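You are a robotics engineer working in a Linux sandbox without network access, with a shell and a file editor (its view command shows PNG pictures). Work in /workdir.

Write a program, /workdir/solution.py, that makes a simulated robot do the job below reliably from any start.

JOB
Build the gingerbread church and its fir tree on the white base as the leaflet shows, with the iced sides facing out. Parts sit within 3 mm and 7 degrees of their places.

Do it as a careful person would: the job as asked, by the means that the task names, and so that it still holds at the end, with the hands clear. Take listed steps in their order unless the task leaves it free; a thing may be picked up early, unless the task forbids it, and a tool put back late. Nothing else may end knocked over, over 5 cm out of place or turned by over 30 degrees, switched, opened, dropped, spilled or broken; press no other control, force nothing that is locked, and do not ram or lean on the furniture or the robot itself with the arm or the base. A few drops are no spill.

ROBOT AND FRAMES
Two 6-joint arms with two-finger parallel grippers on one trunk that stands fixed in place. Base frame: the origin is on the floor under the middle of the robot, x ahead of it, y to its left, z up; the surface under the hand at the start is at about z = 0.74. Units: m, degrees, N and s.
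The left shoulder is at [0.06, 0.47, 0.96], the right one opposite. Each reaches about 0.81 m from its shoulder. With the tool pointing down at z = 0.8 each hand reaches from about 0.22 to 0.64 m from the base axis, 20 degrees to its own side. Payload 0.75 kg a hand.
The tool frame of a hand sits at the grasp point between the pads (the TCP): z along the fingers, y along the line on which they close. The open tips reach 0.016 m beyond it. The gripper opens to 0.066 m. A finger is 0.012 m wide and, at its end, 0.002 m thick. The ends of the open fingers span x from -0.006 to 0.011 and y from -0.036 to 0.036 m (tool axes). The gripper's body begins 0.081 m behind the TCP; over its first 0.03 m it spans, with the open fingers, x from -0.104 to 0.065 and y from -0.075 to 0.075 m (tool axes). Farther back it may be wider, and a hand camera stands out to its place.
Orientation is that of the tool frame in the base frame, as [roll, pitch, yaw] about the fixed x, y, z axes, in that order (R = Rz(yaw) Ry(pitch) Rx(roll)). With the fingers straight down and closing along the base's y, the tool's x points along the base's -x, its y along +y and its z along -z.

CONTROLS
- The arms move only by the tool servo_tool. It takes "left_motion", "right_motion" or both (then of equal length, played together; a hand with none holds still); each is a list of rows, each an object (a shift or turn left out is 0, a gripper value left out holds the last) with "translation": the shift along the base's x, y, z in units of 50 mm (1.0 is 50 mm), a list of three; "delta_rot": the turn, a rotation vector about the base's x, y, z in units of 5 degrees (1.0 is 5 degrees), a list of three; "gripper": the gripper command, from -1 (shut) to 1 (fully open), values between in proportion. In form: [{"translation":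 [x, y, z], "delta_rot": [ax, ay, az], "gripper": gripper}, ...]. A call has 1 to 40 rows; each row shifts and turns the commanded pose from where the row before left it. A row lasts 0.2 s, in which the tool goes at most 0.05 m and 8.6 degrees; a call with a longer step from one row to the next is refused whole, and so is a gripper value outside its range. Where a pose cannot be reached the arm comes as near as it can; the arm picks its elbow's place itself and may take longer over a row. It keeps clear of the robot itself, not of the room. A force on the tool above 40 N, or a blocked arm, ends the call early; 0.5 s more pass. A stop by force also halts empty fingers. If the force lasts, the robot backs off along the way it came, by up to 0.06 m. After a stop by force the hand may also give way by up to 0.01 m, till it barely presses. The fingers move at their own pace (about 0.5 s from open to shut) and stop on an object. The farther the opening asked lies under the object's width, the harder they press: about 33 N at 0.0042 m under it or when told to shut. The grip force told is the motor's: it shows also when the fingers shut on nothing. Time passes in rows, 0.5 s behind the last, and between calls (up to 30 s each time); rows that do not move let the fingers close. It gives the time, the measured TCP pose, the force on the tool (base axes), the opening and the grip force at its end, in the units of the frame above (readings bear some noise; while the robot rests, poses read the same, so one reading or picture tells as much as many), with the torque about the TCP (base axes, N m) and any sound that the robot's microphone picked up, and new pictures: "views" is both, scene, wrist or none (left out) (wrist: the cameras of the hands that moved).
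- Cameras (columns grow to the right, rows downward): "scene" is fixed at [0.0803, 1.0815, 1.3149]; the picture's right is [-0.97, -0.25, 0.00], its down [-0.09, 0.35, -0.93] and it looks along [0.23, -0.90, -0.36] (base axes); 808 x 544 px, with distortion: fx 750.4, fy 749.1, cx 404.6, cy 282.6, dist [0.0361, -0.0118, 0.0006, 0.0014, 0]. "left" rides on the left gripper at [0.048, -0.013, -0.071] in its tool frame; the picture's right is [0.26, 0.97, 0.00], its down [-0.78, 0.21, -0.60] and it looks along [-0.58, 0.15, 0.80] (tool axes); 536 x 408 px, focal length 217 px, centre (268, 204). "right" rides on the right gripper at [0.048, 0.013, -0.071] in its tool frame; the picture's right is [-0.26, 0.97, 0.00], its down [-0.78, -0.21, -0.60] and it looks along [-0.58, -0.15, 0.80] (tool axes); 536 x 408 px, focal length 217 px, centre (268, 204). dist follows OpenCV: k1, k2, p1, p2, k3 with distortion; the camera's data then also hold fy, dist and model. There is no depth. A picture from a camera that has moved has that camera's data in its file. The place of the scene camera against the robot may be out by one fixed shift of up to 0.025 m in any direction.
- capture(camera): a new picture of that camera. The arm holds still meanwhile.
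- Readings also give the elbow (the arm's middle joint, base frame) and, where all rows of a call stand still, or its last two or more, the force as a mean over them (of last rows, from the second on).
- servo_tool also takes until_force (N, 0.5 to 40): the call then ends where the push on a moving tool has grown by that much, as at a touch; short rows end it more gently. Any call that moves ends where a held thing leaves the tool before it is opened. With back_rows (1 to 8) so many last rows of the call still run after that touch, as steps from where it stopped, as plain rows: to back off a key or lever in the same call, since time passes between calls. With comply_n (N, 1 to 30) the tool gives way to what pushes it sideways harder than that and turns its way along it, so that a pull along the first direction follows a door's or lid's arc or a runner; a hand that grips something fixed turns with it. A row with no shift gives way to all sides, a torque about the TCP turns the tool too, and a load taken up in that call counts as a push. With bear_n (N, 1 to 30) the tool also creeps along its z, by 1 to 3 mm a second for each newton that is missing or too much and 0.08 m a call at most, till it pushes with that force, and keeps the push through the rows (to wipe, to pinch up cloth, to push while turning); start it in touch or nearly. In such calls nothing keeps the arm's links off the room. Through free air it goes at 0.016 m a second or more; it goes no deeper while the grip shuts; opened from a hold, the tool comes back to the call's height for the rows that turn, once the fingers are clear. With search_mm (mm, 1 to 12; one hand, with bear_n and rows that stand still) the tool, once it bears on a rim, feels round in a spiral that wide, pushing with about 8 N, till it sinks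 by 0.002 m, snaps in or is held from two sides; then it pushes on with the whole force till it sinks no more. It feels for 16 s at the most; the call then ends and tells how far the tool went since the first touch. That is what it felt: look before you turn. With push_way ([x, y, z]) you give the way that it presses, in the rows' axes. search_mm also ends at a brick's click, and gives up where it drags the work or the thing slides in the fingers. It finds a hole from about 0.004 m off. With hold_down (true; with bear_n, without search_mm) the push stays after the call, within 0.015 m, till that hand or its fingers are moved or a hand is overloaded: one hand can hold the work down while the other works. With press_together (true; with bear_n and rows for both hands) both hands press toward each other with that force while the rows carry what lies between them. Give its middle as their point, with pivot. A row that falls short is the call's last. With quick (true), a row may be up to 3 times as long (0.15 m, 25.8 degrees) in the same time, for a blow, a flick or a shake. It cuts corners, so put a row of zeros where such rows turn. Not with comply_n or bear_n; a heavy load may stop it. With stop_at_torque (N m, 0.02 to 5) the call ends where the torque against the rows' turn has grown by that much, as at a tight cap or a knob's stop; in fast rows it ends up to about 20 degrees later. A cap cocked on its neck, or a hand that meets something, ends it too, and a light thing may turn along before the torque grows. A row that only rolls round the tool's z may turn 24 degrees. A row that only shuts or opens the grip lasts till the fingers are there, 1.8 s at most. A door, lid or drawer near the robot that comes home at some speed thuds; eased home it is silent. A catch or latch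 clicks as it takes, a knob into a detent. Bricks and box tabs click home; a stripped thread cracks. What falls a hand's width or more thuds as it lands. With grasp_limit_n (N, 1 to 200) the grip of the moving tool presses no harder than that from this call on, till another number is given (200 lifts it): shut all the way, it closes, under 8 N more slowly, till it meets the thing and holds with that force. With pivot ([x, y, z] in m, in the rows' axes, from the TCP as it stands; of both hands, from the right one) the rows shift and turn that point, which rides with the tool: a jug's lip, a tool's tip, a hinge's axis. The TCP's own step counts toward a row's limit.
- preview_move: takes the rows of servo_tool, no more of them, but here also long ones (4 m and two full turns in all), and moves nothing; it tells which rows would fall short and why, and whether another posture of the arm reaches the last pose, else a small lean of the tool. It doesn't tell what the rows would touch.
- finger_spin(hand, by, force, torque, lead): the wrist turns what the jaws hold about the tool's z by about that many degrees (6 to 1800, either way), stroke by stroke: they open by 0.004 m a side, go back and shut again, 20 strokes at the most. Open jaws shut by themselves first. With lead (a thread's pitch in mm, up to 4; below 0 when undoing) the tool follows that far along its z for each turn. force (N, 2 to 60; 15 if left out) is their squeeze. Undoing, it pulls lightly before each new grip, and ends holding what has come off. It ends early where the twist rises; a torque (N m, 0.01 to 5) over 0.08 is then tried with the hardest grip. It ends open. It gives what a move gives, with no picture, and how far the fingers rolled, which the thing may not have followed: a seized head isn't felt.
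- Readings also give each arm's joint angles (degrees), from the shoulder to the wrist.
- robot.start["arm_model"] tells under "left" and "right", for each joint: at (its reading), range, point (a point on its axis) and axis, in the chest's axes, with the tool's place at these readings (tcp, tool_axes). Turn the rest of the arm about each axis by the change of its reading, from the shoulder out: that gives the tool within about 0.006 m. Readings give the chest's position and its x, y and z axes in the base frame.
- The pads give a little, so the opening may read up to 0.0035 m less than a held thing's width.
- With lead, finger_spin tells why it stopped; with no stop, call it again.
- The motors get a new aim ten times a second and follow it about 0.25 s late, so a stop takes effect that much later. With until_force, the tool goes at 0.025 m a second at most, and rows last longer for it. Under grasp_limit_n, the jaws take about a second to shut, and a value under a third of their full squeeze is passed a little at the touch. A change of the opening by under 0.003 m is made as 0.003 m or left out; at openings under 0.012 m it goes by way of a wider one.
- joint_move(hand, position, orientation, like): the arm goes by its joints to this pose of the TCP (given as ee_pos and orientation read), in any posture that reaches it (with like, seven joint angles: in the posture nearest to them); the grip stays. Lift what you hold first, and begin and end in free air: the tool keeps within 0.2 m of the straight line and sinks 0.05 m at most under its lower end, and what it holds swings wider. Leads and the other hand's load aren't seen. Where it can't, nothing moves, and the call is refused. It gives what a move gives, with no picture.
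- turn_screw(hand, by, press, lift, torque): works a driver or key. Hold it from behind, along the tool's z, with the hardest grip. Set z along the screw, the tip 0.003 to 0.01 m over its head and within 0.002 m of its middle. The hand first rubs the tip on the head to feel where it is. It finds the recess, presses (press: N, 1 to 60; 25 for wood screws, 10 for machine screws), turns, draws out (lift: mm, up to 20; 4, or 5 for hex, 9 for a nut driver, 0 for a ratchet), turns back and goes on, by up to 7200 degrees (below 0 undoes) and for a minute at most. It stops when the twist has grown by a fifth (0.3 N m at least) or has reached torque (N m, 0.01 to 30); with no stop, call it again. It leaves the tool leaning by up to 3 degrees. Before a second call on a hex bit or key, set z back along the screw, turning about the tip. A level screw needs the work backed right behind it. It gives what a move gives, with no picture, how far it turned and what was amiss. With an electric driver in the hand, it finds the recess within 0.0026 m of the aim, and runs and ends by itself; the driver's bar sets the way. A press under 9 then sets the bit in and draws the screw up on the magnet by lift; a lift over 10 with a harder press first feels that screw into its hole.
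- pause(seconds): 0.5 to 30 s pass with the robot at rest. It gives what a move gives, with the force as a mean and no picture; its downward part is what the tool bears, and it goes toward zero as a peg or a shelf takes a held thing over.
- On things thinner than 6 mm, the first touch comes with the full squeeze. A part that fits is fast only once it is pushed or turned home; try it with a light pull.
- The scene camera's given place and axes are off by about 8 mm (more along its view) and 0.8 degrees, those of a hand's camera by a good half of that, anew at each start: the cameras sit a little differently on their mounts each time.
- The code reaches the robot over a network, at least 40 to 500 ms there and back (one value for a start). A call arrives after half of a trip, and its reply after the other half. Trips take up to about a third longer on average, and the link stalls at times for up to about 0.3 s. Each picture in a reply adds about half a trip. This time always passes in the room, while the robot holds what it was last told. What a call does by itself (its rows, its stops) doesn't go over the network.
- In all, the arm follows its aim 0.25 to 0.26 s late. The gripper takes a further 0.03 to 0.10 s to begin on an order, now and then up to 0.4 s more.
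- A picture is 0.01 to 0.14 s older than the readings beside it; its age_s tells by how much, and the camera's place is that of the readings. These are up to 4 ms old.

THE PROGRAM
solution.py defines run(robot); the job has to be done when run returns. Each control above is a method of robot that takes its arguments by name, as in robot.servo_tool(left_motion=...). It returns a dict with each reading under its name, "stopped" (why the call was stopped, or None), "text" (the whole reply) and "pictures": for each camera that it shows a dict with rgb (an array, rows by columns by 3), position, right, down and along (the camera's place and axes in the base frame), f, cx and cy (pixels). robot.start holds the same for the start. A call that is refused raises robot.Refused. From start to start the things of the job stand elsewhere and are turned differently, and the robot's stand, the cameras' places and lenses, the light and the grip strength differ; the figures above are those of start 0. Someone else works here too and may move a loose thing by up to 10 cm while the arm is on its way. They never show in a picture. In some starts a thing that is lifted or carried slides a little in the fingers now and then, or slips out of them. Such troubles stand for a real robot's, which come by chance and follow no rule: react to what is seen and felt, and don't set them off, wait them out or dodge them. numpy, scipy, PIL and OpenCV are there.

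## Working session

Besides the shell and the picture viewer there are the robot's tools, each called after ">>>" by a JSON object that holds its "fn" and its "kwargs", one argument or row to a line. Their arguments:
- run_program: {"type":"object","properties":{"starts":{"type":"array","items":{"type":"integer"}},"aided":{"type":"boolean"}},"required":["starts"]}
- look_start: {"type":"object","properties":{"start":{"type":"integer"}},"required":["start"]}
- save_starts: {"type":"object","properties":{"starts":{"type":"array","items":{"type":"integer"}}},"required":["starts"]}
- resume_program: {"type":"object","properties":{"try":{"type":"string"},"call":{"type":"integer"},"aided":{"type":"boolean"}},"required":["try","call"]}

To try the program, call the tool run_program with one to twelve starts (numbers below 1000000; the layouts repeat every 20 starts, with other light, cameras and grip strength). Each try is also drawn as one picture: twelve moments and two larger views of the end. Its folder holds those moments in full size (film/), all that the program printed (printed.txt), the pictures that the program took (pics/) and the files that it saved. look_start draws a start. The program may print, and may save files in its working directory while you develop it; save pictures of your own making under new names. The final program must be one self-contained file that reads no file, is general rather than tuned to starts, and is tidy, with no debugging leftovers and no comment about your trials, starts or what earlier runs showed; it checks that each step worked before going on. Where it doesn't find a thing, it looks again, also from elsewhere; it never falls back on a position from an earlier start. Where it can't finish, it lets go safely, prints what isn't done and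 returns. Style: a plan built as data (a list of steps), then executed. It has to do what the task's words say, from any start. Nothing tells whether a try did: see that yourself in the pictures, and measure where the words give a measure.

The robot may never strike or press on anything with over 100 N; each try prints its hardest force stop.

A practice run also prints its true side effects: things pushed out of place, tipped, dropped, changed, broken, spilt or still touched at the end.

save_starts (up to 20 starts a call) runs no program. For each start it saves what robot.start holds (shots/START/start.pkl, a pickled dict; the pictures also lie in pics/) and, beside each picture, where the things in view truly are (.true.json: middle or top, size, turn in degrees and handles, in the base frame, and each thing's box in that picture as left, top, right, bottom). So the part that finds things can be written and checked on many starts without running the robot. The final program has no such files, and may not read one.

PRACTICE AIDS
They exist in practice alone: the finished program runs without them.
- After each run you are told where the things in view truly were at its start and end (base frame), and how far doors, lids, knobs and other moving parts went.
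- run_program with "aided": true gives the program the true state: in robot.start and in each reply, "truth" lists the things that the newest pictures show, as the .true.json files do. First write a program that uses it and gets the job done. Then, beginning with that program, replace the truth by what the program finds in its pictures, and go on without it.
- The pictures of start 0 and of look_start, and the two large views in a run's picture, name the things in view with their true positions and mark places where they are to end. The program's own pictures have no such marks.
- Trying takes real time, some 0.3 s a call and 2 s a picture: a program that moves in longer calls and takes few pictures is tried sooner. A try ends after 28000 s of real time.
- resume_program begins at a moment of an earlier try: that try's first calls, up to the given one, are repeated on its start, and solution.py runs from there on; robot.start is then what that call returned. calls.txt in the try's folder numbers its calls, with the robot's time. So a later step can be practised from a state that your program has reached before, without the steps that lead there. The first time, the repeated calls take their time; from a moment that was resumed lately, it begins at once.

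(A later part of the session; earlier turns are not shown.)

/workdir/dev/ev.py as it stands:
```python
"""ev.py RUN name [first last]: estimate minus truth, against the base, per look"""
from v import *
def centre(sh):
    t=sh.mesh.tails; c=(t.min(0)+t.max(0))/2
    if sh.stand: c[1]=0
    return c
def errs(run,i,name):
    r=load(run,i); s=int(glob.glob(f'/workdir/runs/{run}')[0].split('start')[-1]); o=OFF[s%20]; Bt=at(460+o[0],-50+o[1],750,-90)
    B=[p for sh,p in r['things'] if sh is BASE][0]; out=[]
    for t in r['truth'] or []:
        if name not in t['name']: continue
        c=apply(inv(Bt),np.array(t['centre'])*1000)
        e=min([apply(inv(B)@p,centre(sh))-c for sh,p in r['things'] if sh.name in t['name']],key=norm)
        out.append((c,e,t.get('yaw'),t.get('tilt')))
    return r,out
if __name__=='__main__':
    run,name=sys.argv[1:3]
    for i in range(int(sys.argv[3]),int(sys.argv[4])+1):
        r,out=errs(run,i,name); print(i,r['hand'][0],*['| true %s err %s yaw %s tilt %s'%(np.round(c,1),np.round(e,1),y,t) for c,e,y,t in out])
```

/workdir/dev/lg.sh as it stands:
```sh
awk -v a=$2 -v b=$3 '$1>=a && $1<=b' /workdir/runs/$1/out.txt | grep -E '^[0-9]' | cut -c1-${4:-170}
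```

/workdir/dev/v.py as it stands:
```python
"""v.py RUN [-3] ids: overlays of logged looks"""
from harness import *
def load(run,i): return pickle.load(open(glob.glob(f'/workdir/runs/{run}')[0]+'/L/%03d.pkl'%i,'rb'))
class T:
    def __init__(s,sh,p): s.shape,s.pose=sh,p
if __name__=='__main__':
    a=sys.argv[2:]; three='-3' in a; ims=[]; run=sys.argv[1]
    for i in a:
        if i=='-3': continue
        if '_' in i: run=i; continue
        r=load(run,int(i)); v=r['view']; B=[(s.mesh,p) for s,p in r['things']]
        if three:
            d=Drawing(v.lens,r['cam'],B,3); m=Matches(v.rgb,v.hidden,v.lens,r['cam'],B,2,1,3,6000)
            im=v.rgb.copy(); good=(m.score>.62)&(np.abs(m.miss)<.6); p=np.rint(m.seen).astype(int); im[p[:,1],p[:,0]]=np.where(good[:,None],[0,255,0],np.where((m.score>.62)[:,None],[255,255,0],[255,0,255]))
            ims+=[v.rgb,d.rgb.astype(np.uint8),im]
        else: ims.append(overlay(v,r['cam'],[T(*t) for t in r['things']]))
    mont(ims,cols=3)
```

```bash
cd /workdir && grep -n "STEP" runs/034_start24/out.txt; bash dev/lg.sh 034_start24 100 165 150
```

```text
39:12 STEP 0 gable wall
61:32 STEP 1 gable wall
86:55 STEP 2 long wall
106:75 STEP 3 long wall
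131:98 STEP 4 narrow tower wall
153:118 STEP 5 narrow tower wall
100 #44 l t273/588 narrow tower wall 246 0.85 1884 1.00 | 0.84
101 #45 l t275/594 narrow tower wall 371 0.75 4034 1.00 | 0.81 0.75 0.86 0.85
101 grasp [0.62 1.04 0.12 | -0.02 0.02 0.54]
102 shut 3.10 6.60 26.10
103 #46 l t280/603 narrow tower wall 177 0.81 2076 0.98 | 0.87
104 #47 l t290/625 narrow tower wall 180 0.52 2048 0.98 | 0.85 0.52 0.49 0.52 0.37
107 #48 r t301/649 narrow tower wall 230 0.50 1138 0.97 | 0.84 0.50 0.52 0.48
107 above [-1.09 0.08 19.66 | 0.10 -0.07 -0.56]
108 hover [ 1.5 -2.   0.2] [-8.6 10.1 -0.8]
109 hover [-1.6  0.5 -2.5] [ 10.2 -12.   -2.1]
110 hover [-1.3  0.2 -0.5] [ 5.2 -5.1 -4.1]
111 peck 0 [ 0. -0.] [0.30 0.95 10.06 | -0.06 -0.19 -0.05] 8.50 [-2.   2.3  3. ] 25.90
112 peck 0 [ 0. -0.] [0.41 0.86 8.66 | -0.06 -0.19 -0.04] 6.56 [-0.9  1.2  2.9] 26.40
113 peck 0 [ 0. -0.] [0.23 1.08 6.16 | -0.06 -0.20 -0.03] 5.06 [ 0.8 -2.2  2.1] 26.40
114 peck 0 [ 0. -0.] [1.07 0.22 0.57 | -0.05 -0.20 -0.01] -0.84 [-1.   0.5  1.7] 26.20
115 peck 0 [ 0. -0.] [1.30 -0.05 -0.33 | -0.04 -0.30 -0.01] -2.50 [ 4.4 -4.8  7.5] 26.50
116 #49 r t311/674 narrow tower wall 163 0.42 854 0.98 | 0.84 0.42 0.46 0.51
116 seen [0.95 0.12 -0.42 | 0.11 -0.12 -0.13]
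118 #50 l t316/688 narrow tower wall 223 0.57 1756 1.00 | 0.84 0.57 0.57 0.58
118 PLACED narrow tower wall [1.07 0.80 -0.78 | 0.48 -0.33 0.29] [ 0.7  0.3 -0.8]
118 STEP 5 narrow tower wall
118 transfer 0.2 narrow tower wall left [  0.   0. 108.] t0
119 #51 l t322/697 narrow tower wall 471 0.50 2311 0.92 | 0.69 0.50 0.50 0.40
120 #52 l t326/704 narrow tower wall 703 0.35 4196 0.88 | 0.59 0.35 0.17 0.39
120 grasp [-0.58 0.55 1.87 | 0.15 -0.00 -0.01]
123 shut 3.10 6.60 24.80
124 #53 l t333/722 narrow tower wall 573 0.48 3464 0.91 | 0.60 0.04 0.27 0.48 TAKEN [11.31 0.04 0.23 | 0.64 0.47 0.11] 0.48
125 #54 l t341/796 narrow tower wall 548 0.48 3429 0.90 | 0.85 0.48 0.38 0.38
128 #55 r t349/819 narrow tower wall 416 0.66 3504 1.00 | 0.77 0.18 0.35 TAKEN [-4.45 0.29 0.59 | -0.35 -2.76 -1.50] 0.66 TAKEN [-16.44 0.15 -17.25 | 
129 #56 l t352/831 narrow tower wall 541 0.28 3341 0.91 | 0.79 0.05 0.03 0.28 TAKEN [17.96 0.10 17.46 | -0.06 6.77 -0.23]
130 #57 r t355/840 narrow tower wall 392 0.09 2878 0.99 | 0.76 0.09 0.10 0.09
130 above [0.15 1.82 16.53 | 0.36 0.10 -0.21]
131 hover [-1.6 -0.  -1.4] [-7.9  7.3 -1. ]
132 peck 0 [ 0. -0.] [-0.22 0.57 10.01 | 0.06 -0.01 -0.18] 8.50 [-0.8  0.9  2.1] 24.70
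133 peck 0 [ 0. -0.] [-0.44 0.49 8.41 | 0.16 -0.00 -0.17] 6.51 [ 0.4 -0.8  3.2] 25.00
134 peck 0 [ 0. -0.] [-0.54 0.39 7.51 | 0.16 -0.00 -0.17] 4.91 [ 0.6 -0.2  4.8] 25.10
135 peck 0 [ 0. -0.] [-0.96 0.56 7.42 | 0.15 0.10 -0.17] 3.41 [ 2.6 -1.7  9.3] 25.20
136 #58 r t362/863 narrow tower wall 377 0.34 2850 1.00 | 0.77 0.05 0.31 TAKEN [-3.60 0.01 0.34 | 0.04 -2.91 -0.06] 0.34 TAKEN [-0.22 0.18 -0.71 | 0.2
137 #59 l t365/873 narrow tower wall 525 0.21 3066 0.88 | 0.79 0.21 0.29
137 seen [8.47 0.76 7.55 | 0.09 -4.64 0.22]
138 hover [ 0.3 -0.4  0.2] [11.  -9.9 -1.3]
139 peck 1 [-0.1 -0.1] [-2.73 0.46 6.45 | 0.07 0.52 0.10] 4.05 [ 3.5 -3.1  8.7] 24.90
140 #60 r t370/892 narrow tower wall 363 0.62 2704 1.00 | 0.77 0.49 0.62 TAKEN [-3.56 -0.15 -0.74 | 0.02 1.55 -0.45] 0.44
141 #61 l t373/903 narrow tower wall 575 0.27 3585 0.89 | 0.82 0.13 0.16 0.27 TAKEN [8.36 -0.86 -5.07 | 0.00 1.72 0.13]
142 #62 r t375/914 narrow tower wall 342 0.75 2760 1.00 | 0.77 0.25 0.24 0.75 TAKEN [-20.09 0.28 -13.41 | -0.22 2.77 1.36]
143 #63 l t378/927 narrow tower wall 295 0.15 2157 0.71 | 0.81 0.15 0.10 0.03 0.06
143 seen [3.35 0.83 25.49 | 0.38 8.18 -1.22]
144 hover [ 1.6 -0.4  0.8] [-9.8  7.3 -1.2]
145 hover [ 1.1 -0.4  1. ] [-0.1 -0.1  2. ]
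146 peck 2 [0.1 0.2] [-1.02 1.23 27.99 | 0.58 0.10 0.05] 21.99 [-3.5  3.1  9.3] 25.00
147 hover [-0.5  0.5  1.2] [ 0.3 -0.2 -4.7]
148 peck 3 [0.1 0.1] [0.42 -0.75 28.33 | 0.09 -0.13 0.13] 24.49 [ 3.7 -2.7  9.2] 24.80
149 hover [-0.4  0.6  0.7] [ 0.3 -2.1 -5.1]
150 peck 4 [0.  0.3] [1.24 -0.83 28.43 | -0.12 -0.14 0.22] 24.83 [-5.3  5.2  5.3] 25.00
151 peck 4 [0.  0.3] [0.96 -0.66 28.31 | -0.14 -0.04 0.32] 23.33 [-2.2  2.9  8.4] 25.50
152 #64 l t391/961 narrow tower wall 294 0.10 2093 0.68 | 0.78 0.10 0.09 0.05 0.00
153 #65 r t394/971 narrow tower wall 349 0.57 2598 1.00 | 0.77 0.57 0.59 0.55
154 #66 l t397/981 narrow tower wall 285 0.05 2093 0.67 | 0.77 0.05 0.06 0.01
154 seen [3.23 -0.05 27.73 | -0.53 -1.69 -0.61]
155 hover [-1.6  0.4 -1.5] [ 12.1 -10.2  -2.2]
156 hover [-0.3 -0.1 -0.7] [ 13.2 -10.2  -1.6]
157 peck 5 [ 0.3 -0.5] [-0.65 0.50 26.75 | 0.08 0.26 -0.02] 24.23 [-8.   7.2  3.4] 25.10
158 peck 5 [ 0.3 -0.5] [-0.65 0.50 26.75 | 0.08 0.26 -0.02] 22.73 [-5.3  5.3  5.1] 24.60
159 peck 5 [ 0.3 -0.5] [-0.75 0.60 26.65 | 0.08 0.26 -0.02] 21.23 [-5.7  6.3  7.3] 24.20
160 hover [ 1.8 -1.   2.6] [-0.4  1.5 -4.2]
161 hover [-0.  -0.8  0.7] [0.1 0.2 2.7]
162 peck 6 [ 0.4 -0.6] [-0.10 1.11 27.04 | 0.02 -0.14 -0.04] 23.15 [-4.2  4.2  7.1] 24.90
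163 hover [-1.1  0.2 -1.7] [ 1.9 -2.2 -5.3]
164 peck 7 [ 0.3 -0.5] [0.31 1.59 26.67 | 0.18 0.17 0.08] 23.54 [-1.4  0.4  7. ] 25.00
165 #67 r t410/1015 narrow tower wall 465 0.65 2970 1.00 | 0.76 0.49 0.48 0.65 TAKEN [6.49 -1.12 8.23 | 0.26 -2.71 -3.37]
```

```bash
cd /workdir && python dev/ev.py 034_start24 narrow 51 64; grep "seen narrow" runs/034_start24/out.txt | head; grep "seen wide" runs/034_start24/out.txt | head; python dev/v.py 034_start24 -3 51 53 55
```

```text
51 l | true [-390.   70.   63.] err [  20.8 -105.3    0.2] yaw -90.0 tilt 0 | true [-27.   1.  69.] err [-0.1 -0.6  0.3] yaw 0.0 tilt 0
52 l | true [-390.   70.   63.] err [  20.8 -105.3    0.2] yaw -90.0 tilt 0 | true [-27.   1.  69.] err [-0.1 -0.6  0.3] yaw 0.0 tilt 0
53 l | true [-390.   70.   63.] err [  10.8 -102.3   29.2] yaw -90.0 tilt 0 | true [-27.   1.  69.] err [-0.2 -0.6  0.3] yaw 0.0 tilt 0
54 l | true [-390.   70.   63.] err [316.  -69.9  48.6] yaw -90.0 tilt 0 | true [-27.   1.  69.] err [-0.2 -0.5  0.3] yaw 0.0 tilt 0
55 r | true [-390.   70.   63.] err [318.1 -91.1  43. ] yaw -90.0 tilt 0 | true [-27.   1.  69.] err [-0.2 -0.5  0.3] yaw 0.0 tilt 0
56 l | true [-390.   70.   63.] err [318.6 -69.8  23.6] yaw -90.0 tilt 0 | true [-27.   1.  69.] err [-0.2 -0.5  0.3] yaw 0.0 tilt 0
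57 r | true [-390.   70.   63.] err [318.4 -70.3  23. ] yaw -90.0 tilt 0 | true [-27.   1.  69.] err [-0.2 -0.5  0.3] yaw 0.0 tilt 0
58 r | true [-390.   70.   63.] err [317.7 -73.5  13.9] yaw -90.0 tilt 0 | true [-27.   1.  69.] err [-0.2 -0.6  0.3] yaw 0.0 tilt 0
59 l | true [-390.   70.   63.] err [317.7 -73.3  13.8] yaw -90.0 tilt 0 | true [-27.   1.  69.] err [-0.2 -0.6  0.3] yaw 0.0 tilt 0
60 r | true [-390.   70.   63.] err [317.  -72.2  14.4] yaw -90.0 tilt 0 | true [-27.   1.  69.] err [-0.1 -0.6  0.4] yaw 0.0 tilt 0
61 l | true [-390.   70.   63.] err [316.3 -62.9  20.5] yaw -90.0 tilt 0 | true [-27.   1.  69.] err [-0.1 -0.5  0.3] yaw 0.0 tilt 0
62 r | true [-390.   70.   63.] err [317.4 -82.3  31.4] yaw -90.0 tilt 0 | true [-27.   1.  69.] err [-0.1 -0.5  0.3] yaw 0.0 tilt 0
63 l | true [-390.   70.   63.] err [317.3 -82.4  31.3] yaw -90.0 tilt 0 | true [-27.   1.  69.] err [-0.1 -0.5  0.3] yaw 0.0 tilt 0
64 l | true [-390.   70.   63.] err [317.1 -70.8  34.6] yaw -90.0 tilt 0 | true [-27.   1.  69.] err [ 0.1 -0.7  0.3] yaw 0.0 tilt 0
12 seen narrow tower wall [425.4 414.9 749.2] [ 0. -0.  1.] -70 0.18 0
12 seen narrow tower wall [524.7 357.4 749.2] [-0. -0.  1.] 1535 0.92 272
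12 seen narrow tower wall [420.4 420.7 749.2] [-0.  0.  1.] 289 0.67 80
12 seen wide tower wall [524.6 267.9 749.3] [ 0. -0.  1.] 1229 0.91 488
12 seen wide tower wall [224.1 -66.8 749.2] [-0.  0.  1.] -59 0.15 0
12 seen wide tower wall [224.1 -66.8 749.2] [-0.  0.  1.] -59 0.15 0
12 seen wide tower wall [ 295.  -317.3  749.2] [ 0. -0.  1.] -300 0.00 0
12 seen wide tower wall [ 225.5 -233.9  749.2] [0. 0. 1.] -53 0.18 0
12 seen wide tower wall [525.8 449.2 749.1] [ 0. -0.  1.] 308 0.81 127
```

View /tmp/m.png

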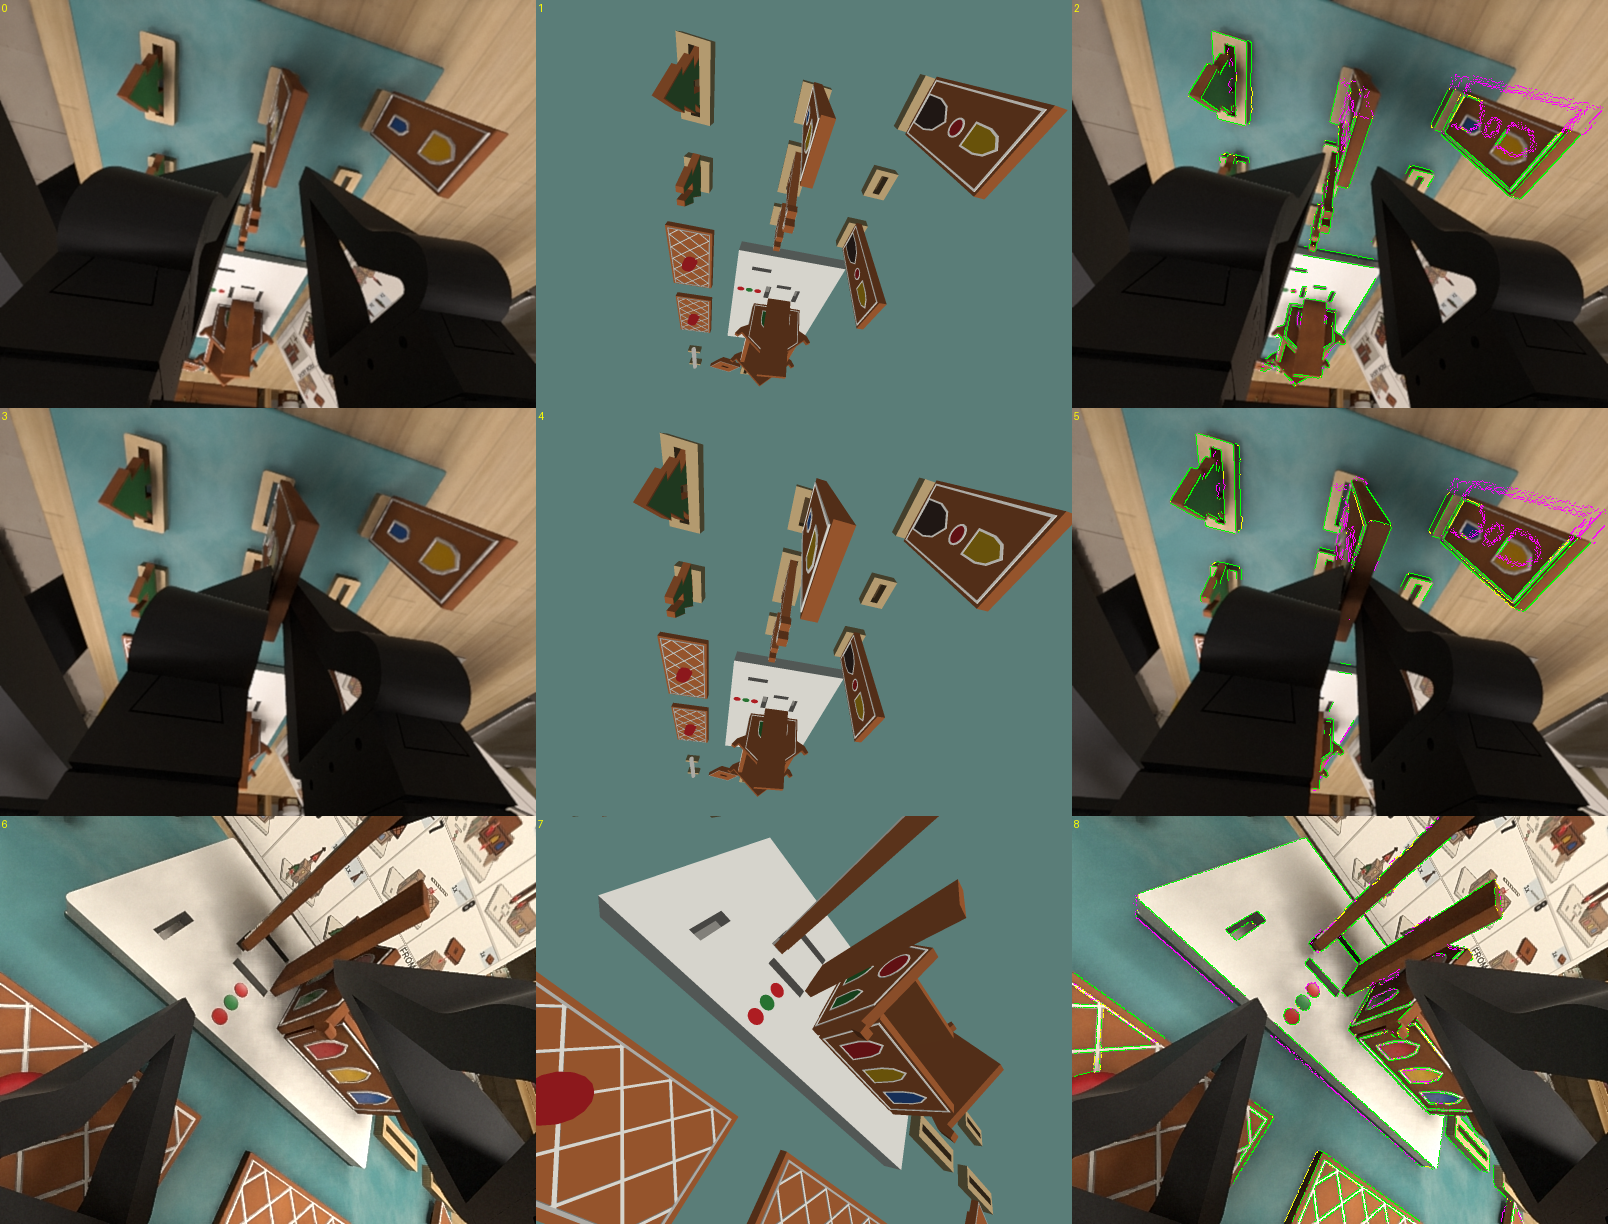

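```bash
cd /workdir && bash dev/lg.sh 034_start24 0 12 150; cat dev/t56.py; python dev/v.py 034_start24 6 7 8 9 10 11 12 13
```

```text
1 #0 l t1/3 mat 1 0.00 0 0.00 | 0.65
2 #1 r t2/5 mat 1 0.00 0 0.00 | 0.65
2 seen base [466.3  59.1 748. ] [-0.  0.  1.] 458 0.94 178
2 #2 l t2/6 base 748 0.99 7632 0.99 | 0.98
2 seen base [436.4  38.1 747.8] [ 0. -0.  1.] 821 0.90 6
2 #3 r t2/6 base 1348 0.99 22877 1.00 | 0.99
3 #4 r t4/10 base 1353 0.99 22880 1.00 | 0.98
4 #5 l t7/15 base 1165 0.94 16903 0.99 | 0.02 0.90
5 #6 r t10/20 base 109 0.58 886 0.85 | 0.58
6 #7 r t12/24 base 304 0.75 6916 0.96 | 0.70
7 #8 r t15/28 base 1758 0.99 37536 1.00 | 0.99
8 #9 r t17/31 base 1078 0.79 14626 0.98 | 0.76
9 #10 l t19/35 base 908 0.79 11749 0.98 | 0.76
10 #11 l t22/40 base 1691 0.97 25367 0.99 | 0.96
11 #12 l t25/44 base 0 0.00 0 0.00 | 0.65
12 #13 l t27/49 base 0 0.00 0 0.00 | 0.65
12 seen peppermint stick [ 295.6 -279.6  762.2] [-0.  0.  1.] 384 0.80 0
12 seen roof [298.1 -48.9 749.1] [-0. -0.  1.] 3275 0.84 0
12 seen roof [296.8 141.2 749.1] [ 0. -0.  1.] 2671 0.90 0
12 seen fir tree top [309.9 409.7 749.2] [0. 0. 1.] 641 0.91 200
12 seen fir tree foot [310.5 310.8 749.2] [ 0. -0.  1.] 701 0.90 0
12 seen tower lid [ 378.5 -312.6  749.2] [ 0. -0.  1.] 780 0.90 227
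12 seen spire foot [421.6 272.4 749.1] [-0.  0.  1.] 432 0.81 34
12 seen spire top [419.7 347.3 749.2] [ 0. -0.  1.] 637 0.89 0
12 seen long wall [ 439.1 -183.1  749.1] [ 0. -0.  1.] 1526 0.87 359
12 seen wide tower wall [524.6 267.9 749.3] [ 0. -0.  1.] 1229 0.91 488
12 seen narrow tower wall [425.4 414.9 749.2] [ 0. -0.  1.] -70 0.18 0
12 seen narrow tower wall [524.7 357.4 749.2] [-0. -0.  1.] 1535 0.92 272
12 seen narrow tower wall [420.4 420.7 749.2] [-0.  0.  1.] 289 0.67 80
12 seen long wall [ 440.7 -321.4  749.2] [ 0. -0.  1.] 1168 0.81 218
12 seen wide tower wall [224.1 -66.8 749.2] [-0.  0.  1.] -59 0.15 0
12 seen gable wall [ 528.8 -167.4  749.2] [ 0. -0.  1.] 1702 0.95 332
12 seen wide tower wall [224.1 -66.8 749.2] [-0.  0.  1.] -59 0.15 0
12 seen gable wall [ 226.2 -219.9  749.2] [0. 0. 1.] -31 0.28 0
12 seen wide tower wall [ 295.  -317.3  749.2] [ 0. -0.  1.] -300 0.00 0
12 seen gable wall [ 528.5 -312.6  749.2] [ 0. -0.  1.] 1065 0.94 223
12 seen wide tower wall [ 225.5 -233.9  749.2] [0. 0. 1.] -53 0.18 0
12 seen wide tower wall [525.8 449.2 749.1] [ 0. -0.  1.] 308 0.81 127
12 STEP 0 gable wall
12 transfer 2.6 gable wall right [ 0.  0. 78.] t40
"""t56.py [-old] [DRIFT=..] RUN..: replay looks through the filter"""
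import sys
if '-old' in sys.argv:
    sys.path.insert(0,'/tmp/src_021'); import l_main
from v import *
import j_find,g_world
for a in sys.argv:
    if '=' in a: setattr(g_world,a.split('=')[0],float(a.split('=')[1]))
np.set_printoptions(precision=1)
class RA(ArmModel):
    def look(s): s.take(); s.study()
    def take(s):
        r=s.todo.pop(0); s.moved_to(r['q']); s.view,s.opening=r['view'],r['opening']
    def study(s): s.world.explain(s.view,s)
def replay(run,most=45):
    d='/workdir/runs/'+run; n=len([l for l in open(d+'/out.txt').read().split('STEP')[0].split('\n') if '#' in l]); R=[load(run,i) for i in range(n)]
    w=World(); A={h:RA(w,h) for h in SIDE}
    for h,a in A.items():
        a.todo=list({r['n']:r for r in R[::-1] if r['hand']==h}.values())[::-1]; a.todo=[r for k,r in enumerate(a.todo) if k==0 or np.abs(r['q']-a.todo[k-1]['q']).max()>DEG]
        a.q,a.view,a.opening=(a.todo[0][k] for k in ('q','view','opening'))
    def glance(a,*x):
        if not a.todo or (x[1]==(-0.3,0,1) and int(run[:3])<28): return []
        a.look(); return [Shot(a,a.q,a.view)]
    j_find.glance=glance; take_stock(list(A.values()),[s.shape for s in PLAN])
    o=OFF[int(run.split('start')[-1])%20]; Bt=at(460+o[0],-50+o[1],750,-90); B=w.things[1]
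    def errs():
        E=[min([gap(Bt@inv(B.pose)@t.pose,at(x+o[0],y+o[1],750,-90))[:3] for t in fixed if t.shape is sh.stand] or [np.ones(3)*99],key=norm) for sh,x,y in LAY if sh.stand]
        return 'map rms %s max %s gauge %s %.2f'%(np.sqrt(np.mean(np.square(E),0)),np.abs(E).max(0),gap(B.pose,Bt)[:3],gap(B.pose,Bt)[5]/DEG)
    fixed=list(w.things); print(run,len(w.missing),errs()); spare=[Thing(w,BASE,None,np.eye(4),spread(1,1)) for _ in range(16)]; I=[]
    for i in range(n,len(glob.glob(d+'/L/*'))):
        r=load(run,i); a=A[r['hand']]
        if np.abs(r['q']-a.q).max()<15*DEG: continue
        if len(I)>=most: break
        a.moved_to(r['q']); Bl=[p for sh,p in r['things'] if sh is BASE][0]; w.things=[t for t in fixed if t.shape not in GRIPS]; sp=iter(spare)
        for sh,p in r['things']:
            if sh not in GRIPS: continue
            q=B.pose@inv(Bl)@p; c=[t for t in fixed if t.shape is sh and norm(gap(t.pose,q)[:3])<10]
            if c: w.things.append(c[0]); continue
            t=next(sp); t.shape,t.mesh=sh,sh.mesh; w.things.append(t)
            if norm(apply(inv(r['cam'])@p,sh.middle))<130 and r['opening']<20: t.put(a.camera,a.camera.pose@inv(r['cam'])@p,spread(3,2))
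            else: t.put(B,q,spread(1,1) if q[2,3]-B.pose[2,3]<9 else spread(5,3))
        before=inv(B.pose)@a.pose; w.explain(r['view'],a); e=gap(inv(B.pose)@a.pose,before); I.append((norm(e[:3]),norm(e[3:])/DEG,len(w.said),max(w.said)))
        if len(w.said)>1: print('   ',i,w.said,e[:3])
    I=np.array(I); print('  ',errs(),'innov mm/deg median %.2f %.2f, p90 %.2f %.2f, max %.2f %.2f agree %.3f'%(*np.median(I,0)[:2],*np.percentile(I,90,0)[:2],*I.max(0)[:2],I[:,3].mean()))
    for a in A.values(): print('    ',a.local/DEG,hasattr(a,'mount') and gap(a.mount.pose,pose(shoulder(a.hand)))/spread(1,1),untwist(inv(camera_mount(a.hand))@a.camera.local)/spread(1,1))
for run in sys.argv[1:]:
    if '_start' in run: replay(run)
```

View /tmp/m.png

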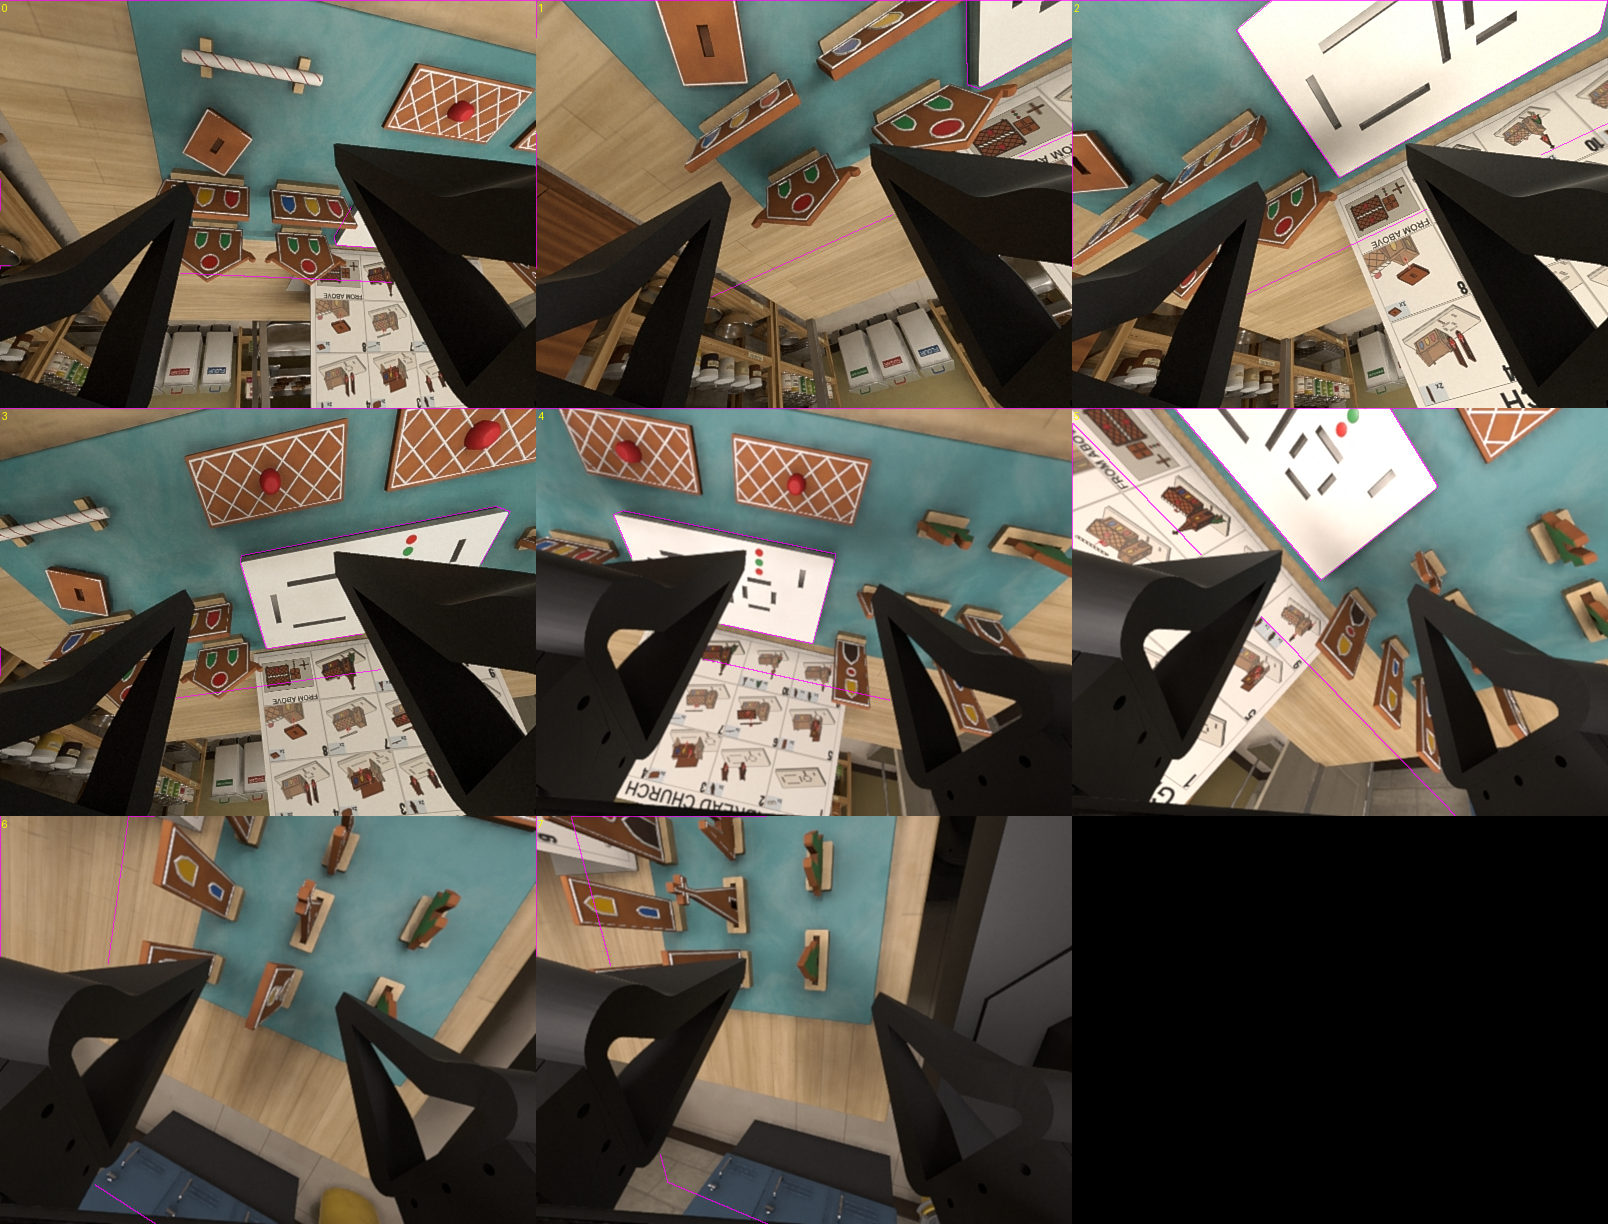

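```bash
cd /workdir && bash dev/lg.sh 034_start21 198 250 150 | grep -v "#.* roof\|#.*wall\|#.*lid\|#.*spire\|#.*fir" | head -70; python dev/ev.py 034_start21 stick 84 104 2>&1 | head -30
```

```text
198 PLACED roof [-0.31 0.24 0.30 | -0.54 0.24 0.27] [0.1 0.3 0.4]
198 STEP 10 peppermint stick
198 transfer 1.9 peppermint stick right [0. 0. 3.] t10
199 #96 r t668/1434 peppermint stick 443 0.52 4383 0.93 | 0.78 0.52 0.53
200 #97 r t672/1442 peppermint stick 461 0.49 6945 0.91 | 0.70 0.49 0.51
200 grasp [-0.73 0.09 0.98 | -0.45 0.06 -0.11]
201 STOP False stopped in row 3 (right hand): the held thing left the tool; the commanded pose is now the measured one time: 676.8
201 shut 1.75 8.60 17.10
202 TROUBLE the peppermint stick slipped out of the fingers
204 #98 r t684/1464 peppermint stick 574 0.00 7032 0.42 | 0.66
208 seen peppermint stick [ 248.2 -279.7  761.4] [-0. -0.  1.] 300 0.68 0
208 transfer 1.7 peppermint stick right [0. 0. 3.] t10
209 #103 r t706/1510 peppermint stick 452 0.53 4402 0.94 | 0.63 0.53 0.55
210 #104 r t711/1518 peppermint stick 440 0.52 6819 0.91 | 0.67 0.37 0.52 TAKEN [-0.33 0.19 -0.01 | -0.01 0.00 0.04]
210 grasp [-0.05 0.78 1.07 | -0.06 0.11 -0.12]
211 STOP False stopped in row 3 (right hand): the held thing left the tool; the commanded pose is now the measured one time: 714.9
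211 shut 1.75 9.60 2.20
213 shut 2.06 14.30 0.90
215 shut 2.52 8.60 4.50
216 #105 r t724/1548 peppermint stick 376 0.41 5989 0.90 | 0.87 0.41 0.20
218 #106 r t737/1576 peppermint stick 377 0.59 6276 0.87 | 0.77 0.26 0.59 TAKEN [0.12 -0.56 0.17 | 0.67 -7.57 -0.39] 0.39
220 #107 r t743/1592 peppermint stick 476 0.45 6302 0.89 | 0.79 0.45 0.46
220 above [-1.92 -0.42 16.42 | 0.77 -0.37 -0.23]
221 line [1.61 -0.15 0.92 | 0.27 -0.26 0.06] [2.4 2.2 4.2]
222 line [0.71 0.37 -1.06 | -0.02 0.24 0.09] [ 9.5 11.1 -1. ]
223 line [-0.86 0.35 -0.82 | 0.07 0.14 0.10] [11.2 13.5 -1.2]
224 line [-0.86 0.26 -0.62 | 0.07 0.14 0.10] [-1.8 -2.3 -3.7]
225 line [0.45 -0.55 0.23 | -0.21 -0.16 0.00] [ 1.   0.7 -0.7]
227 #108 r t755/1620 peppermint stick 479 0.18 4109 0.92 | 0.78 0.18 0.18
228 #109 r t761/1629 peppermint stick 435 0.27 2805 0.94 | 0.80
228 gauge [ 55.4   0.3 116.5]
228 #110 r t761/1630 peppermint stick 444 0.37 2800 0.92 | 0.81
228 PLACED peppermint stick [2.70 -0.44 -0.38 | -0.04 0.07 0.22] [ 0.4  2.7 -0.4]
228 EVENT strayed peppermint stick [ 0.4  2.6 -0.2]
229 #111 r t763/1636 peppermint stick 447 0.39 2809 0.90 | 0.78
229 gauge [ 55.1   0.6 116.6]
229 #112 r t763/1637 peppermint stick 430 0.37 2807 0.89 | 0.79
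230 #113 r t768/1646 peppermint stick 466 0.34 4223 0.86 | 0.74 0.34 0.25
231 #114 r t773/1659 peppermint stick 508 0.04 6896 0.83 | 0.61 0.04 0.04 0.07
231 grasp [0.57 0.04 2.35 | -0.05 -0.17 -0.40]
233 shut 1.75 10.90 4.70
234 TROUBLE the peppermint stick slipped out of the fingers
236 #115 r t784/1680 peppermint stick 541 0.09 6919 0.66 | 0.70
240 seen peppermint stick [410.4  -0.5 865.2] [-0. -0.  1.] -70 0.26 0
240 seen peppermint stick [180.1 384.9 761.3] [-0.  0.  1.] -104 0.07 0
240 seen peppermint stick [181.3 240.4 761.3] [-0.  0.  1.] -129 0.08 0
240 seen peppermint stick [180.  382.5 761.3] [-0.  0.  1.] -119 0.05 0
240 seen peppermint stick [181.2 237.7 761.3] [-0. -0.  1.] -131 0.08 0
240 seen peppermint stick [180.1 263.4 761.3] [-0. -0.  1.] -136 0.05 0
240 seen peppermint stick [178.6 181.3 761.3] [-0. -0.  1.] -155 0.08 0
240 seen peppermint stick [513.7   5.2 761.3] [-0.  0.  1.] -194 0.00 0
240 seen peppermint stick [180.9 175.5 761.3] [-0.  0.  1.] -76 0.22 0
240 seen peppermint stick [181.7 343.4 761.3] [ 0. -0.  1.] -57 0.20 0
240 seen peppermint stick [ 192.5 -237.4  761.4] [-0.  0.  1.] -186 0.00 0
240 seen peppermint stick [ 297.6 -379.5  761.3] [-0. -0.  1.] -36 0.26 0
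240 seen peppermint stick [179.9 272.2 761.3] [ 0. -0.  1.] -133 0.04 0
240 seen peppermint stick [181.5 -98.7 761.3] [-0.  0.  1.] -242 0.13 0
240 seen peppermint stick [513.4  48.4 761.3] [-0. -0.  1.] -120 0.00 0
240 seen peppermint stick [180.  387.5 761.3] [-0. -0.  1.] -127 0.02 0
240 seen peppermint stick [180.  327.6 761.3] [-0. -0.  1.] -172 0.00 0
240 seen peppermint stick [189.4 -10.9 761.3] [0. 0. 1.] -144 0.09 0
240 seen peppermint stick [187.5 -28.9 761.3] [-0.  0.  1.] -176 0.06 0
240 seen peppermint stick [185.3 159.8 761.3] [-0. -0.  1.] -110 0.16 0
240 seen peppermint stick [ 192.5 -250.   761.3] [-0. -0.  1.] -110 0.00 0
240 seen peppermint stick [ 181.7 -101.5  761.3] [-0. -0.  1.] -256 0.12 0
240 seen peppermint stick [ 336.5 -379.3  761.3] [-0.  0.  1.] -43 0.25 0
240 seen peppermint stick [525.  -42.8 761.3] [-0. -0.  1.] -235 0.00 0
240 seen peppermint stick [ 192.5 -225.2  761.3] [-0. -0.  1.] -201 0.00 0
240 seen peppermint stick [ 353.2 -378.6  761.3] [-0. -0.  1.] -35 0.26 0
240 seen peppermint stick [181.1 429.1 761.3] [0. 0. 1.] -40 0.20 0
84 l | true [ 330. -165.   13.] err [ 0.2 -0.7  0. ] yaw -90.0 tilt 0
85 l | true [ 330. -165.   13.] err [ 0.4 -0.1  0. ] yaw -90.0 tilt 0
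86 r | true [ 330. -165.   13.] err [ 0.4 -0.1  0. ] yaw -90.0 tilt 0
87 l | true [ 330. -165.   13.] err [ 0.5 -0.1  0. ] yaw -90.0 tilt 0
88 l | true [ 330. -165.   13.] err [ 0.4 -0.1  0.1] yaw -90.0 tilt 0
89 r | true [ 330. -165.   13.] err [ 0.3 -0.2  0.1] yaw -90.0 tilt 0
90 r | true [ 330. -165.   13.] err [ 0.3 -0.2  0.1] yaw -90.0 tilt 0
91 r | true [ 330. -165.   13.] err [ 0.3 -0.2  0.1] yaw -90.0 tilt 0
92 r | true [ 330. -165.   13.] err [ 0.4 -0.1  0.1] yaw -90.0 tilt 0
93 l | true [ 330. -165.   13.] err [ 0.4 -0.2  0.1] yaw -90.0 tilt 0
94 r | true [ 330. -165.   13.] err [ 0.4 -0.3  0.1] yaw -90.0 tilt 0
95 r | true [ 330. -165.   13.] err [ 0.4 -0.3  0.1] yaw -90.0 tilt 0
96 r | true [ 330. -165.   13.] err [ 0.6 -0.3  0. ] yaw -90.0 tilt 0
97 r | true [ 330. -165.   13.] err [ 0.6 -0.4  0. ] yaw -90.0 tilt 0
98 r | true [ 332. -165.   13.] err [-9.2 -0.6 69. ] yaw -91.0 tilt 0
Traceback (most recent call last):
  File "/workdir/dev/ev.py", line 19, in <module>
    r,out=errs(run,i,name); print(i,r['hand'][0],*['| true %s err %s yaw %s tilt %s'%(np.round(c,1),np.round(e,1),y,t) for c,e,y,t in out])
          ~~~~^^^^^^^^^^^^
  File "/workdir/dev/ev.py", line 13, in errs
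    e=min([apply(inv(B)@p,centre(sh))-c for sh,p in r['things'] if sh.name in t['name']],key=norm)
ValueError: min() iterable argument is empty
```

```bash
cd /workdir && cat src/d_match.py; sed -n 1,60p src/e_shapes.py
```

```text
from c_render import *  # DEV

# ---------------------------------------------------------------- fitting the model to a picture

CONTRASTS = np.array([[0.3, 0.55, 0.15], [1.3, -1.1, -0.2], [-0.3, -0.5, 0.8]], np.float32)
STEP = 0.5  # pixels between the samples of a profile across an edge
HALF = 6  # samples on either side of the edge
ALIKE, CLOSE_HUE = 0.42, 0.33  # hues that differ by less count as the same: at an edge, and within a patch
GLARE = 0.6  # pixels by which a bright patch spreads over a black one


def hue(rgb):
    """Colour without brightness."""
    log = np.log(np.maximum(rgb, 0) + 12.0)
    return np.stack([log[..., 0] - log[..., 1], log[..., 2] - log[..., 1]], -1)


def edge_points(rgb, usable, most):
    """Pixels on the edges of a drawing, with the direction across each."""
    contrast = rgb @ CONTRASTS.T
    gx, gy = (cv2.Scharr(contrast, -1, *d, scale=1 / 32) for d in ((1, 0), (0, 1)))
    xx, yy, xy = (np.einsum("ijk,ijk->ij", a, b) for a, b in ((gx, gx), (gy, gy), (gx, gy)))
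    power = xx + yy
    v, u = np.nonzero((power > 50) & usable)
    xx, yy, xy = (cv2.GaussianBlur(m, (5, 5), 1.0)[v, u] for m in (xx, yy, xy))
    angle = 0.5 * np.arctan2(2 * xy, xx - yy)
    across = np.c_[np.cos(angle), np.sin(angle)]
    du, dv = np.rint(across).astype(int).T
    keep = (power[v, u] >= power[v + dv, u + du]) & (power[v, u] > power[v - dv, u - du])
    keep = np.nonzero(keep & (np.hypot(xx - yy, 2 * xy) > 0.6 * (xx + yy)))[0]
    keep = np.random.default_rng(0).permutation(keep)[:most]
    return np.c_[u, v][keep], across[keep]


def profiles(image, pixels, across, half):
    at = pixels[:, None] + (np.arange(-half, half + 1) * STEP)[:, None] * across[:, None]
    return cv2.remap(image, at.astype(np.float32), None, cv2.INTER_CUBIC, borderMode=cv2.BORDER_REPLICATE)


def slide(drawn, seen, reach):
    """Where along each seen profile the drawn one fits best (pixels), and how well (up to 1)."""
    window = np.exp(-0.5 * ((np.arange(2 * HALF) - HALF + 0.5) / 3.6) ** 2).astype(np.float32)
    want, have = (np.diff(p @ CONTRASTS.T, axis=1) for p in (drawn, seen))
    weighted = want * window[:, None]
    own = (weighted * want).sum((1, 2))[:, None]
    count = 2 * reach + 1
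    power = (have * have).sum(2)
    cross = np.stack([np.einsum("ijk,ijk->i", weighted, have[:, k:k + 2 * HALF]) for k in range(count)], 1)
    other = np.stack([power[:, k:k + 2 * HALF] @ window for k in range(count)], 1)
    likeness = cross / np.sqrt(own * (other + 0.04 * own) + 1e-6)
    want_hue, have_hue = hue(drawn), hue(seen)
    dough = np.minimum(want_hue[:, 2, :1], want_hue[:, -3, :1]) > 0.35  # on both sides: either may be the lighter
    likeness = np.where(dough, np.maximum(likeness, -0.9 * likeness), likeness)
    wrong = sum(np.linalg.norm(have_hue[:, k:k + count] - want_hue[:, k, None], axis=2) for k in (2, 2 * HALF - 2))
    score = likeness - 0.6 * np.maximum(wrong - 0.3, 0)
    best = np.argmax(score - 0.12 * np.linspace(-1, 1, count) ** 2, 1)
    rows, inner = np.arange(len(best)), np.clip(best, 1, count - 2)
    before, here, after = (likeness[rows, inner + k] for k in (-1, 0, 1))
    fine = np.clip(0.5 * (after - before) / np.maximum(2 * here - before - after, 1e-3), -1, 1)
    return (inner + fine - reach) * STEP, np.where(best == inner, score[rows, best], 0)


def backdrop(rgb, free, ground):
    """What lies behind the things, continued from the free pixels around them."""
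    blend = np.dstack([rgb * free[..., None], free]).astype(np.float32)
    blend = cv2.blur(blend, (13, 13)) + 0.02 * cv2.blur(blend, (41, 41)) + np.float32(1e-4 * np.r_[ground, 1])
    return blend[..., :3] / blend[..., 3:]


def balanced(rgb, drawn, where):
    """The picture with the brightness and the colour cast of the drawing."""
    seen, drawn = rgb[where][::5], drawn[where][::5]
    ratio = ((seen + 2) / (drawn + 2))[np.linalg.norm(hue(seen) - hue(drawn), axis=1) < ALIKE]
    ratio = np.vstack([ratio[(ratio[:, 1] > 0.4) & (ratio[:, 1] < 2.2)], np.ones((9, 3), np.float32)])
    return rgb / (np.median(ratio / ratio[:, 1:2], 0) * np.median(ratio[:, 1]))


def shrunk(mask, by):
    return cv2.erode(mask.astype(np.uint8), np.ones((2 * by + 1,) * 2, np.uint8), borderValue=0) > 0


class Matches:
    """Edge points of the model (in their body's frame) and the line in the picture where each lies.

    The first body is the ground: it is replaced by what the picture shows.
    """

    def __init__(self, rgb, hidden, lens, camera, bodies, reach, scale=1.0, fineness=3, most=6000):
        small = lens.scaled(scale)
        size = (small.width, small.height)
        rgb = cv2.resize(rgb.astype(np.float32), size, interpolation=cv2.INTER_AREA)
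        hidden = cv2.resize(hidden.astype(np.float32), size, interpolation=cv2.INTER_AREA) > 0
        if scale < 1:
            rgb = cv2.GaussianBlur(rgb, (5, 5), 0.55)
        drawing = Drawing(small, camera, bodies, fineness)
        free = shrunk(drawing.owner <= 0, int(reach) + 1)
        rgb = balanced(rgb, drawing.rgb, ~hidden & (drawing.owner > 0))
        drawn = cv2.GaussianBlur(drawing.over(backdrop(rgb, free & ~hidden, drawing.ground)), (5, 5), 0.65)
        pixels, across = edge_points(drawn, shrunk(~hidden, 2) & ~shrunk(drawing.owner <= 0, 1), most)
        if len(pixels) == 0:
            pixels, across = np.full((1, 2), 3), np.array([[1.0, 0.0]])
        steps = int(reach / STEP)
        wanted = profiles(drawn, pixels, across, HALF)
        offset, self.score = slide(wanted, profiles(rgb, pixels, across, HALF + steps), steps)
        before, after = wanted[:, HALF - 3].sum(1), wanted[:, HALF + 3].sum(1)
        offset += GLARE * scale * (after - before) / (after + before + 1)
        beside = np.rint(pixels[:, None] + np.array([0, -1, 1, -1.8, 1.8])[:, None] * across[:, None]).astype(int)
        near = drawing.nearness[beside[..., 1], beside[..., 0]]
        u, v = beside[np.arange(len(beside)), np.argmax(near * [1, 0.997, 0.997, 0.985, 0.985], 1)].T
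        self.body = np.maximum(drawing.owner[v, u], 0)
        world = apply(camera, small.rays(pixels) / np.maximum(drawing.nearness[v, u], 1e-4)[:, None])
        back = np.array([inv(place) for _, place in bodies])[self.body]
        self.points = np.einsum("nij,nj->ni", back[:, :3, :3], world) + back[:, :3, 3]
        self.seen = (pixels + offset[:, None] * across + 0.5) / scale - 0.5
        self.across, self.sides = across, wanted[:, [HALF - 3, HALF + 3]]
        self.lens, self.picture = small, np.dstack([rgb, ~hidden]).astype(np.float32)
        self.miss = offset / scale  # DEV
        shown = (drawing.owner > 0) & ~hidden
        own, bare = (np.linalg.norm(hue(rgb[shown]) - hue(colour), axis=1) for colour in (drawn[shown], drawing.ground))
        alike = own < np.minimum(ALIKE, 2 * bare)
        self.area, self.alike = (np.bincount(drawing.owner[shown], w, len(bodies)) / scale ** 2 for w in (None, alike))

    def likeness(self, some, places):
        """For each pose of their body against the camera, how well some of the edges are found there (up to 1)."""
        pixels = self.lens.project(apply(places, self.points[some])).astype(np.float32)
        aside = np.float32(3 * STEP * self.across[some])
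        seen = [cv2.remap(self.picture, pixels + k * aside, None, cv2.INTER_LINEAR) for k in (-1, 1)]
        drawn = self.sides[some].swapaxes(0, 1)
        want, have = ((after - before)[..., :3] @ CONTRASTS.T for before, after in (drawn, seen))
        own, other = (want * want).sum(-1), (have * have).sum(-1)
        parallel = np.maximum((want * have).sum(-1), 0) ** 2 / (own * (other + 0.2 * own) + 1)
        alike = sum(np.linalg.norm(hue(a) - hue(b), axis=-1) < ALIKE for a, b in zip(seen, drawn)) / 2
        return np.where(np.minimum(*seen)[..., 3] > 0.9, parallel * alike, 0.2).mean(1)
from d_match import *  # DEV

# ---------------------------------------------------------------- the shapes of the kit
# A standing part's frame is at the middle of its lower edge: x along it, z up, the icing towards -y.

BROWN, WHITE, TEAL, WOOD = (150, 85, 45), (215, 213, 205), (90, 125, 120), (180, 155, 112)
RED, GREEN, YELLOW, BLUE = (175, 30, 35), (40, 115, 50), (190, 150, 20), (40, 85, 160)
CHOCOLATE, SHADOW, FIR = (58, 42, 38), (130, 128, 122), (58, 102, 58)
THICK, SLOT, TAB = 7.7, 8.7, 12.0  # a plate's thickness, a slot's width, a tab's height
BASE_TOP = 18.0
FLOOR = BASE_TOP - TAB


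def rectangle(width, height, x=0.0, y=0.0):
    return np.array([[-1, -1], [1, -1], [1, 1], [-1, 1]]) * [width / 2, height / 2] + [x, y]


def circle(radius, x=0.0, y=0.0):
    angles = np.arange(16) * np.pi / 8
    return np.c_[np.cos(angles), np.sin(angles)] * radius + [x, y]


def mirrored(*half):
    half = np.array(half, float)
    return np.vstack([half, (half[half[:, 0] > 0] * [-1, 1])[::-1]])


def arch(half, sill, spring, tip, x=0.0):
    return mirrored((half, sill), (half, spring), (0.74 * half, 0.44 * spring + 0.56 * tip), (0, tip)) + [x, 0]


def tabbed(tab, *rest):
    return mirrored((tab / 2, 0), (tab / 2, TAB), (rest[0][0], TAB), *rest)


def inset(loop, by):
    runs = np.roll(loop, -1, 0) - loop
    inward = runs[:, ::-1] * [-1, 1] / np.linalg.norm(runs, axis=1)[:, None]
    before = np.roll(inward, 1, 0)
    return loop + by * (inward + before) / np.maximum(1 + (inward * before).sum(1), 0.4)[:, None]


def lifted(loop, z):
    return np.c_[loop, np.full(len(loop), z)]


def band(lower, upper, colour, rounded=False):
    corners = zip(lower, np.roll(lower, -1, 0), np.roll(upper, -1, 0), upper)
    return [Face([quad], colour, rounded) for quad in corners]


def slab(outline, bottom, top, colour, side=None, pockets=(), floor=0.0, inside=None):
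    faces = [Face([lifted(outline, top)] + [lifted(p[::-1], top) for p in pockets], colour),
             Face([lifted(outline[::-1], bottom)], colour)]
    faces += band(lifted(outline, bottom), lifted(outline, top), side or colour)
    for pocket in pockets:
        faces += band(lifted(pocket[::-1], floor), lifted(pocket[::-1], top), inside)
        faces.append(Face([lifted(pocket, floor)], inside))
    return faces
```

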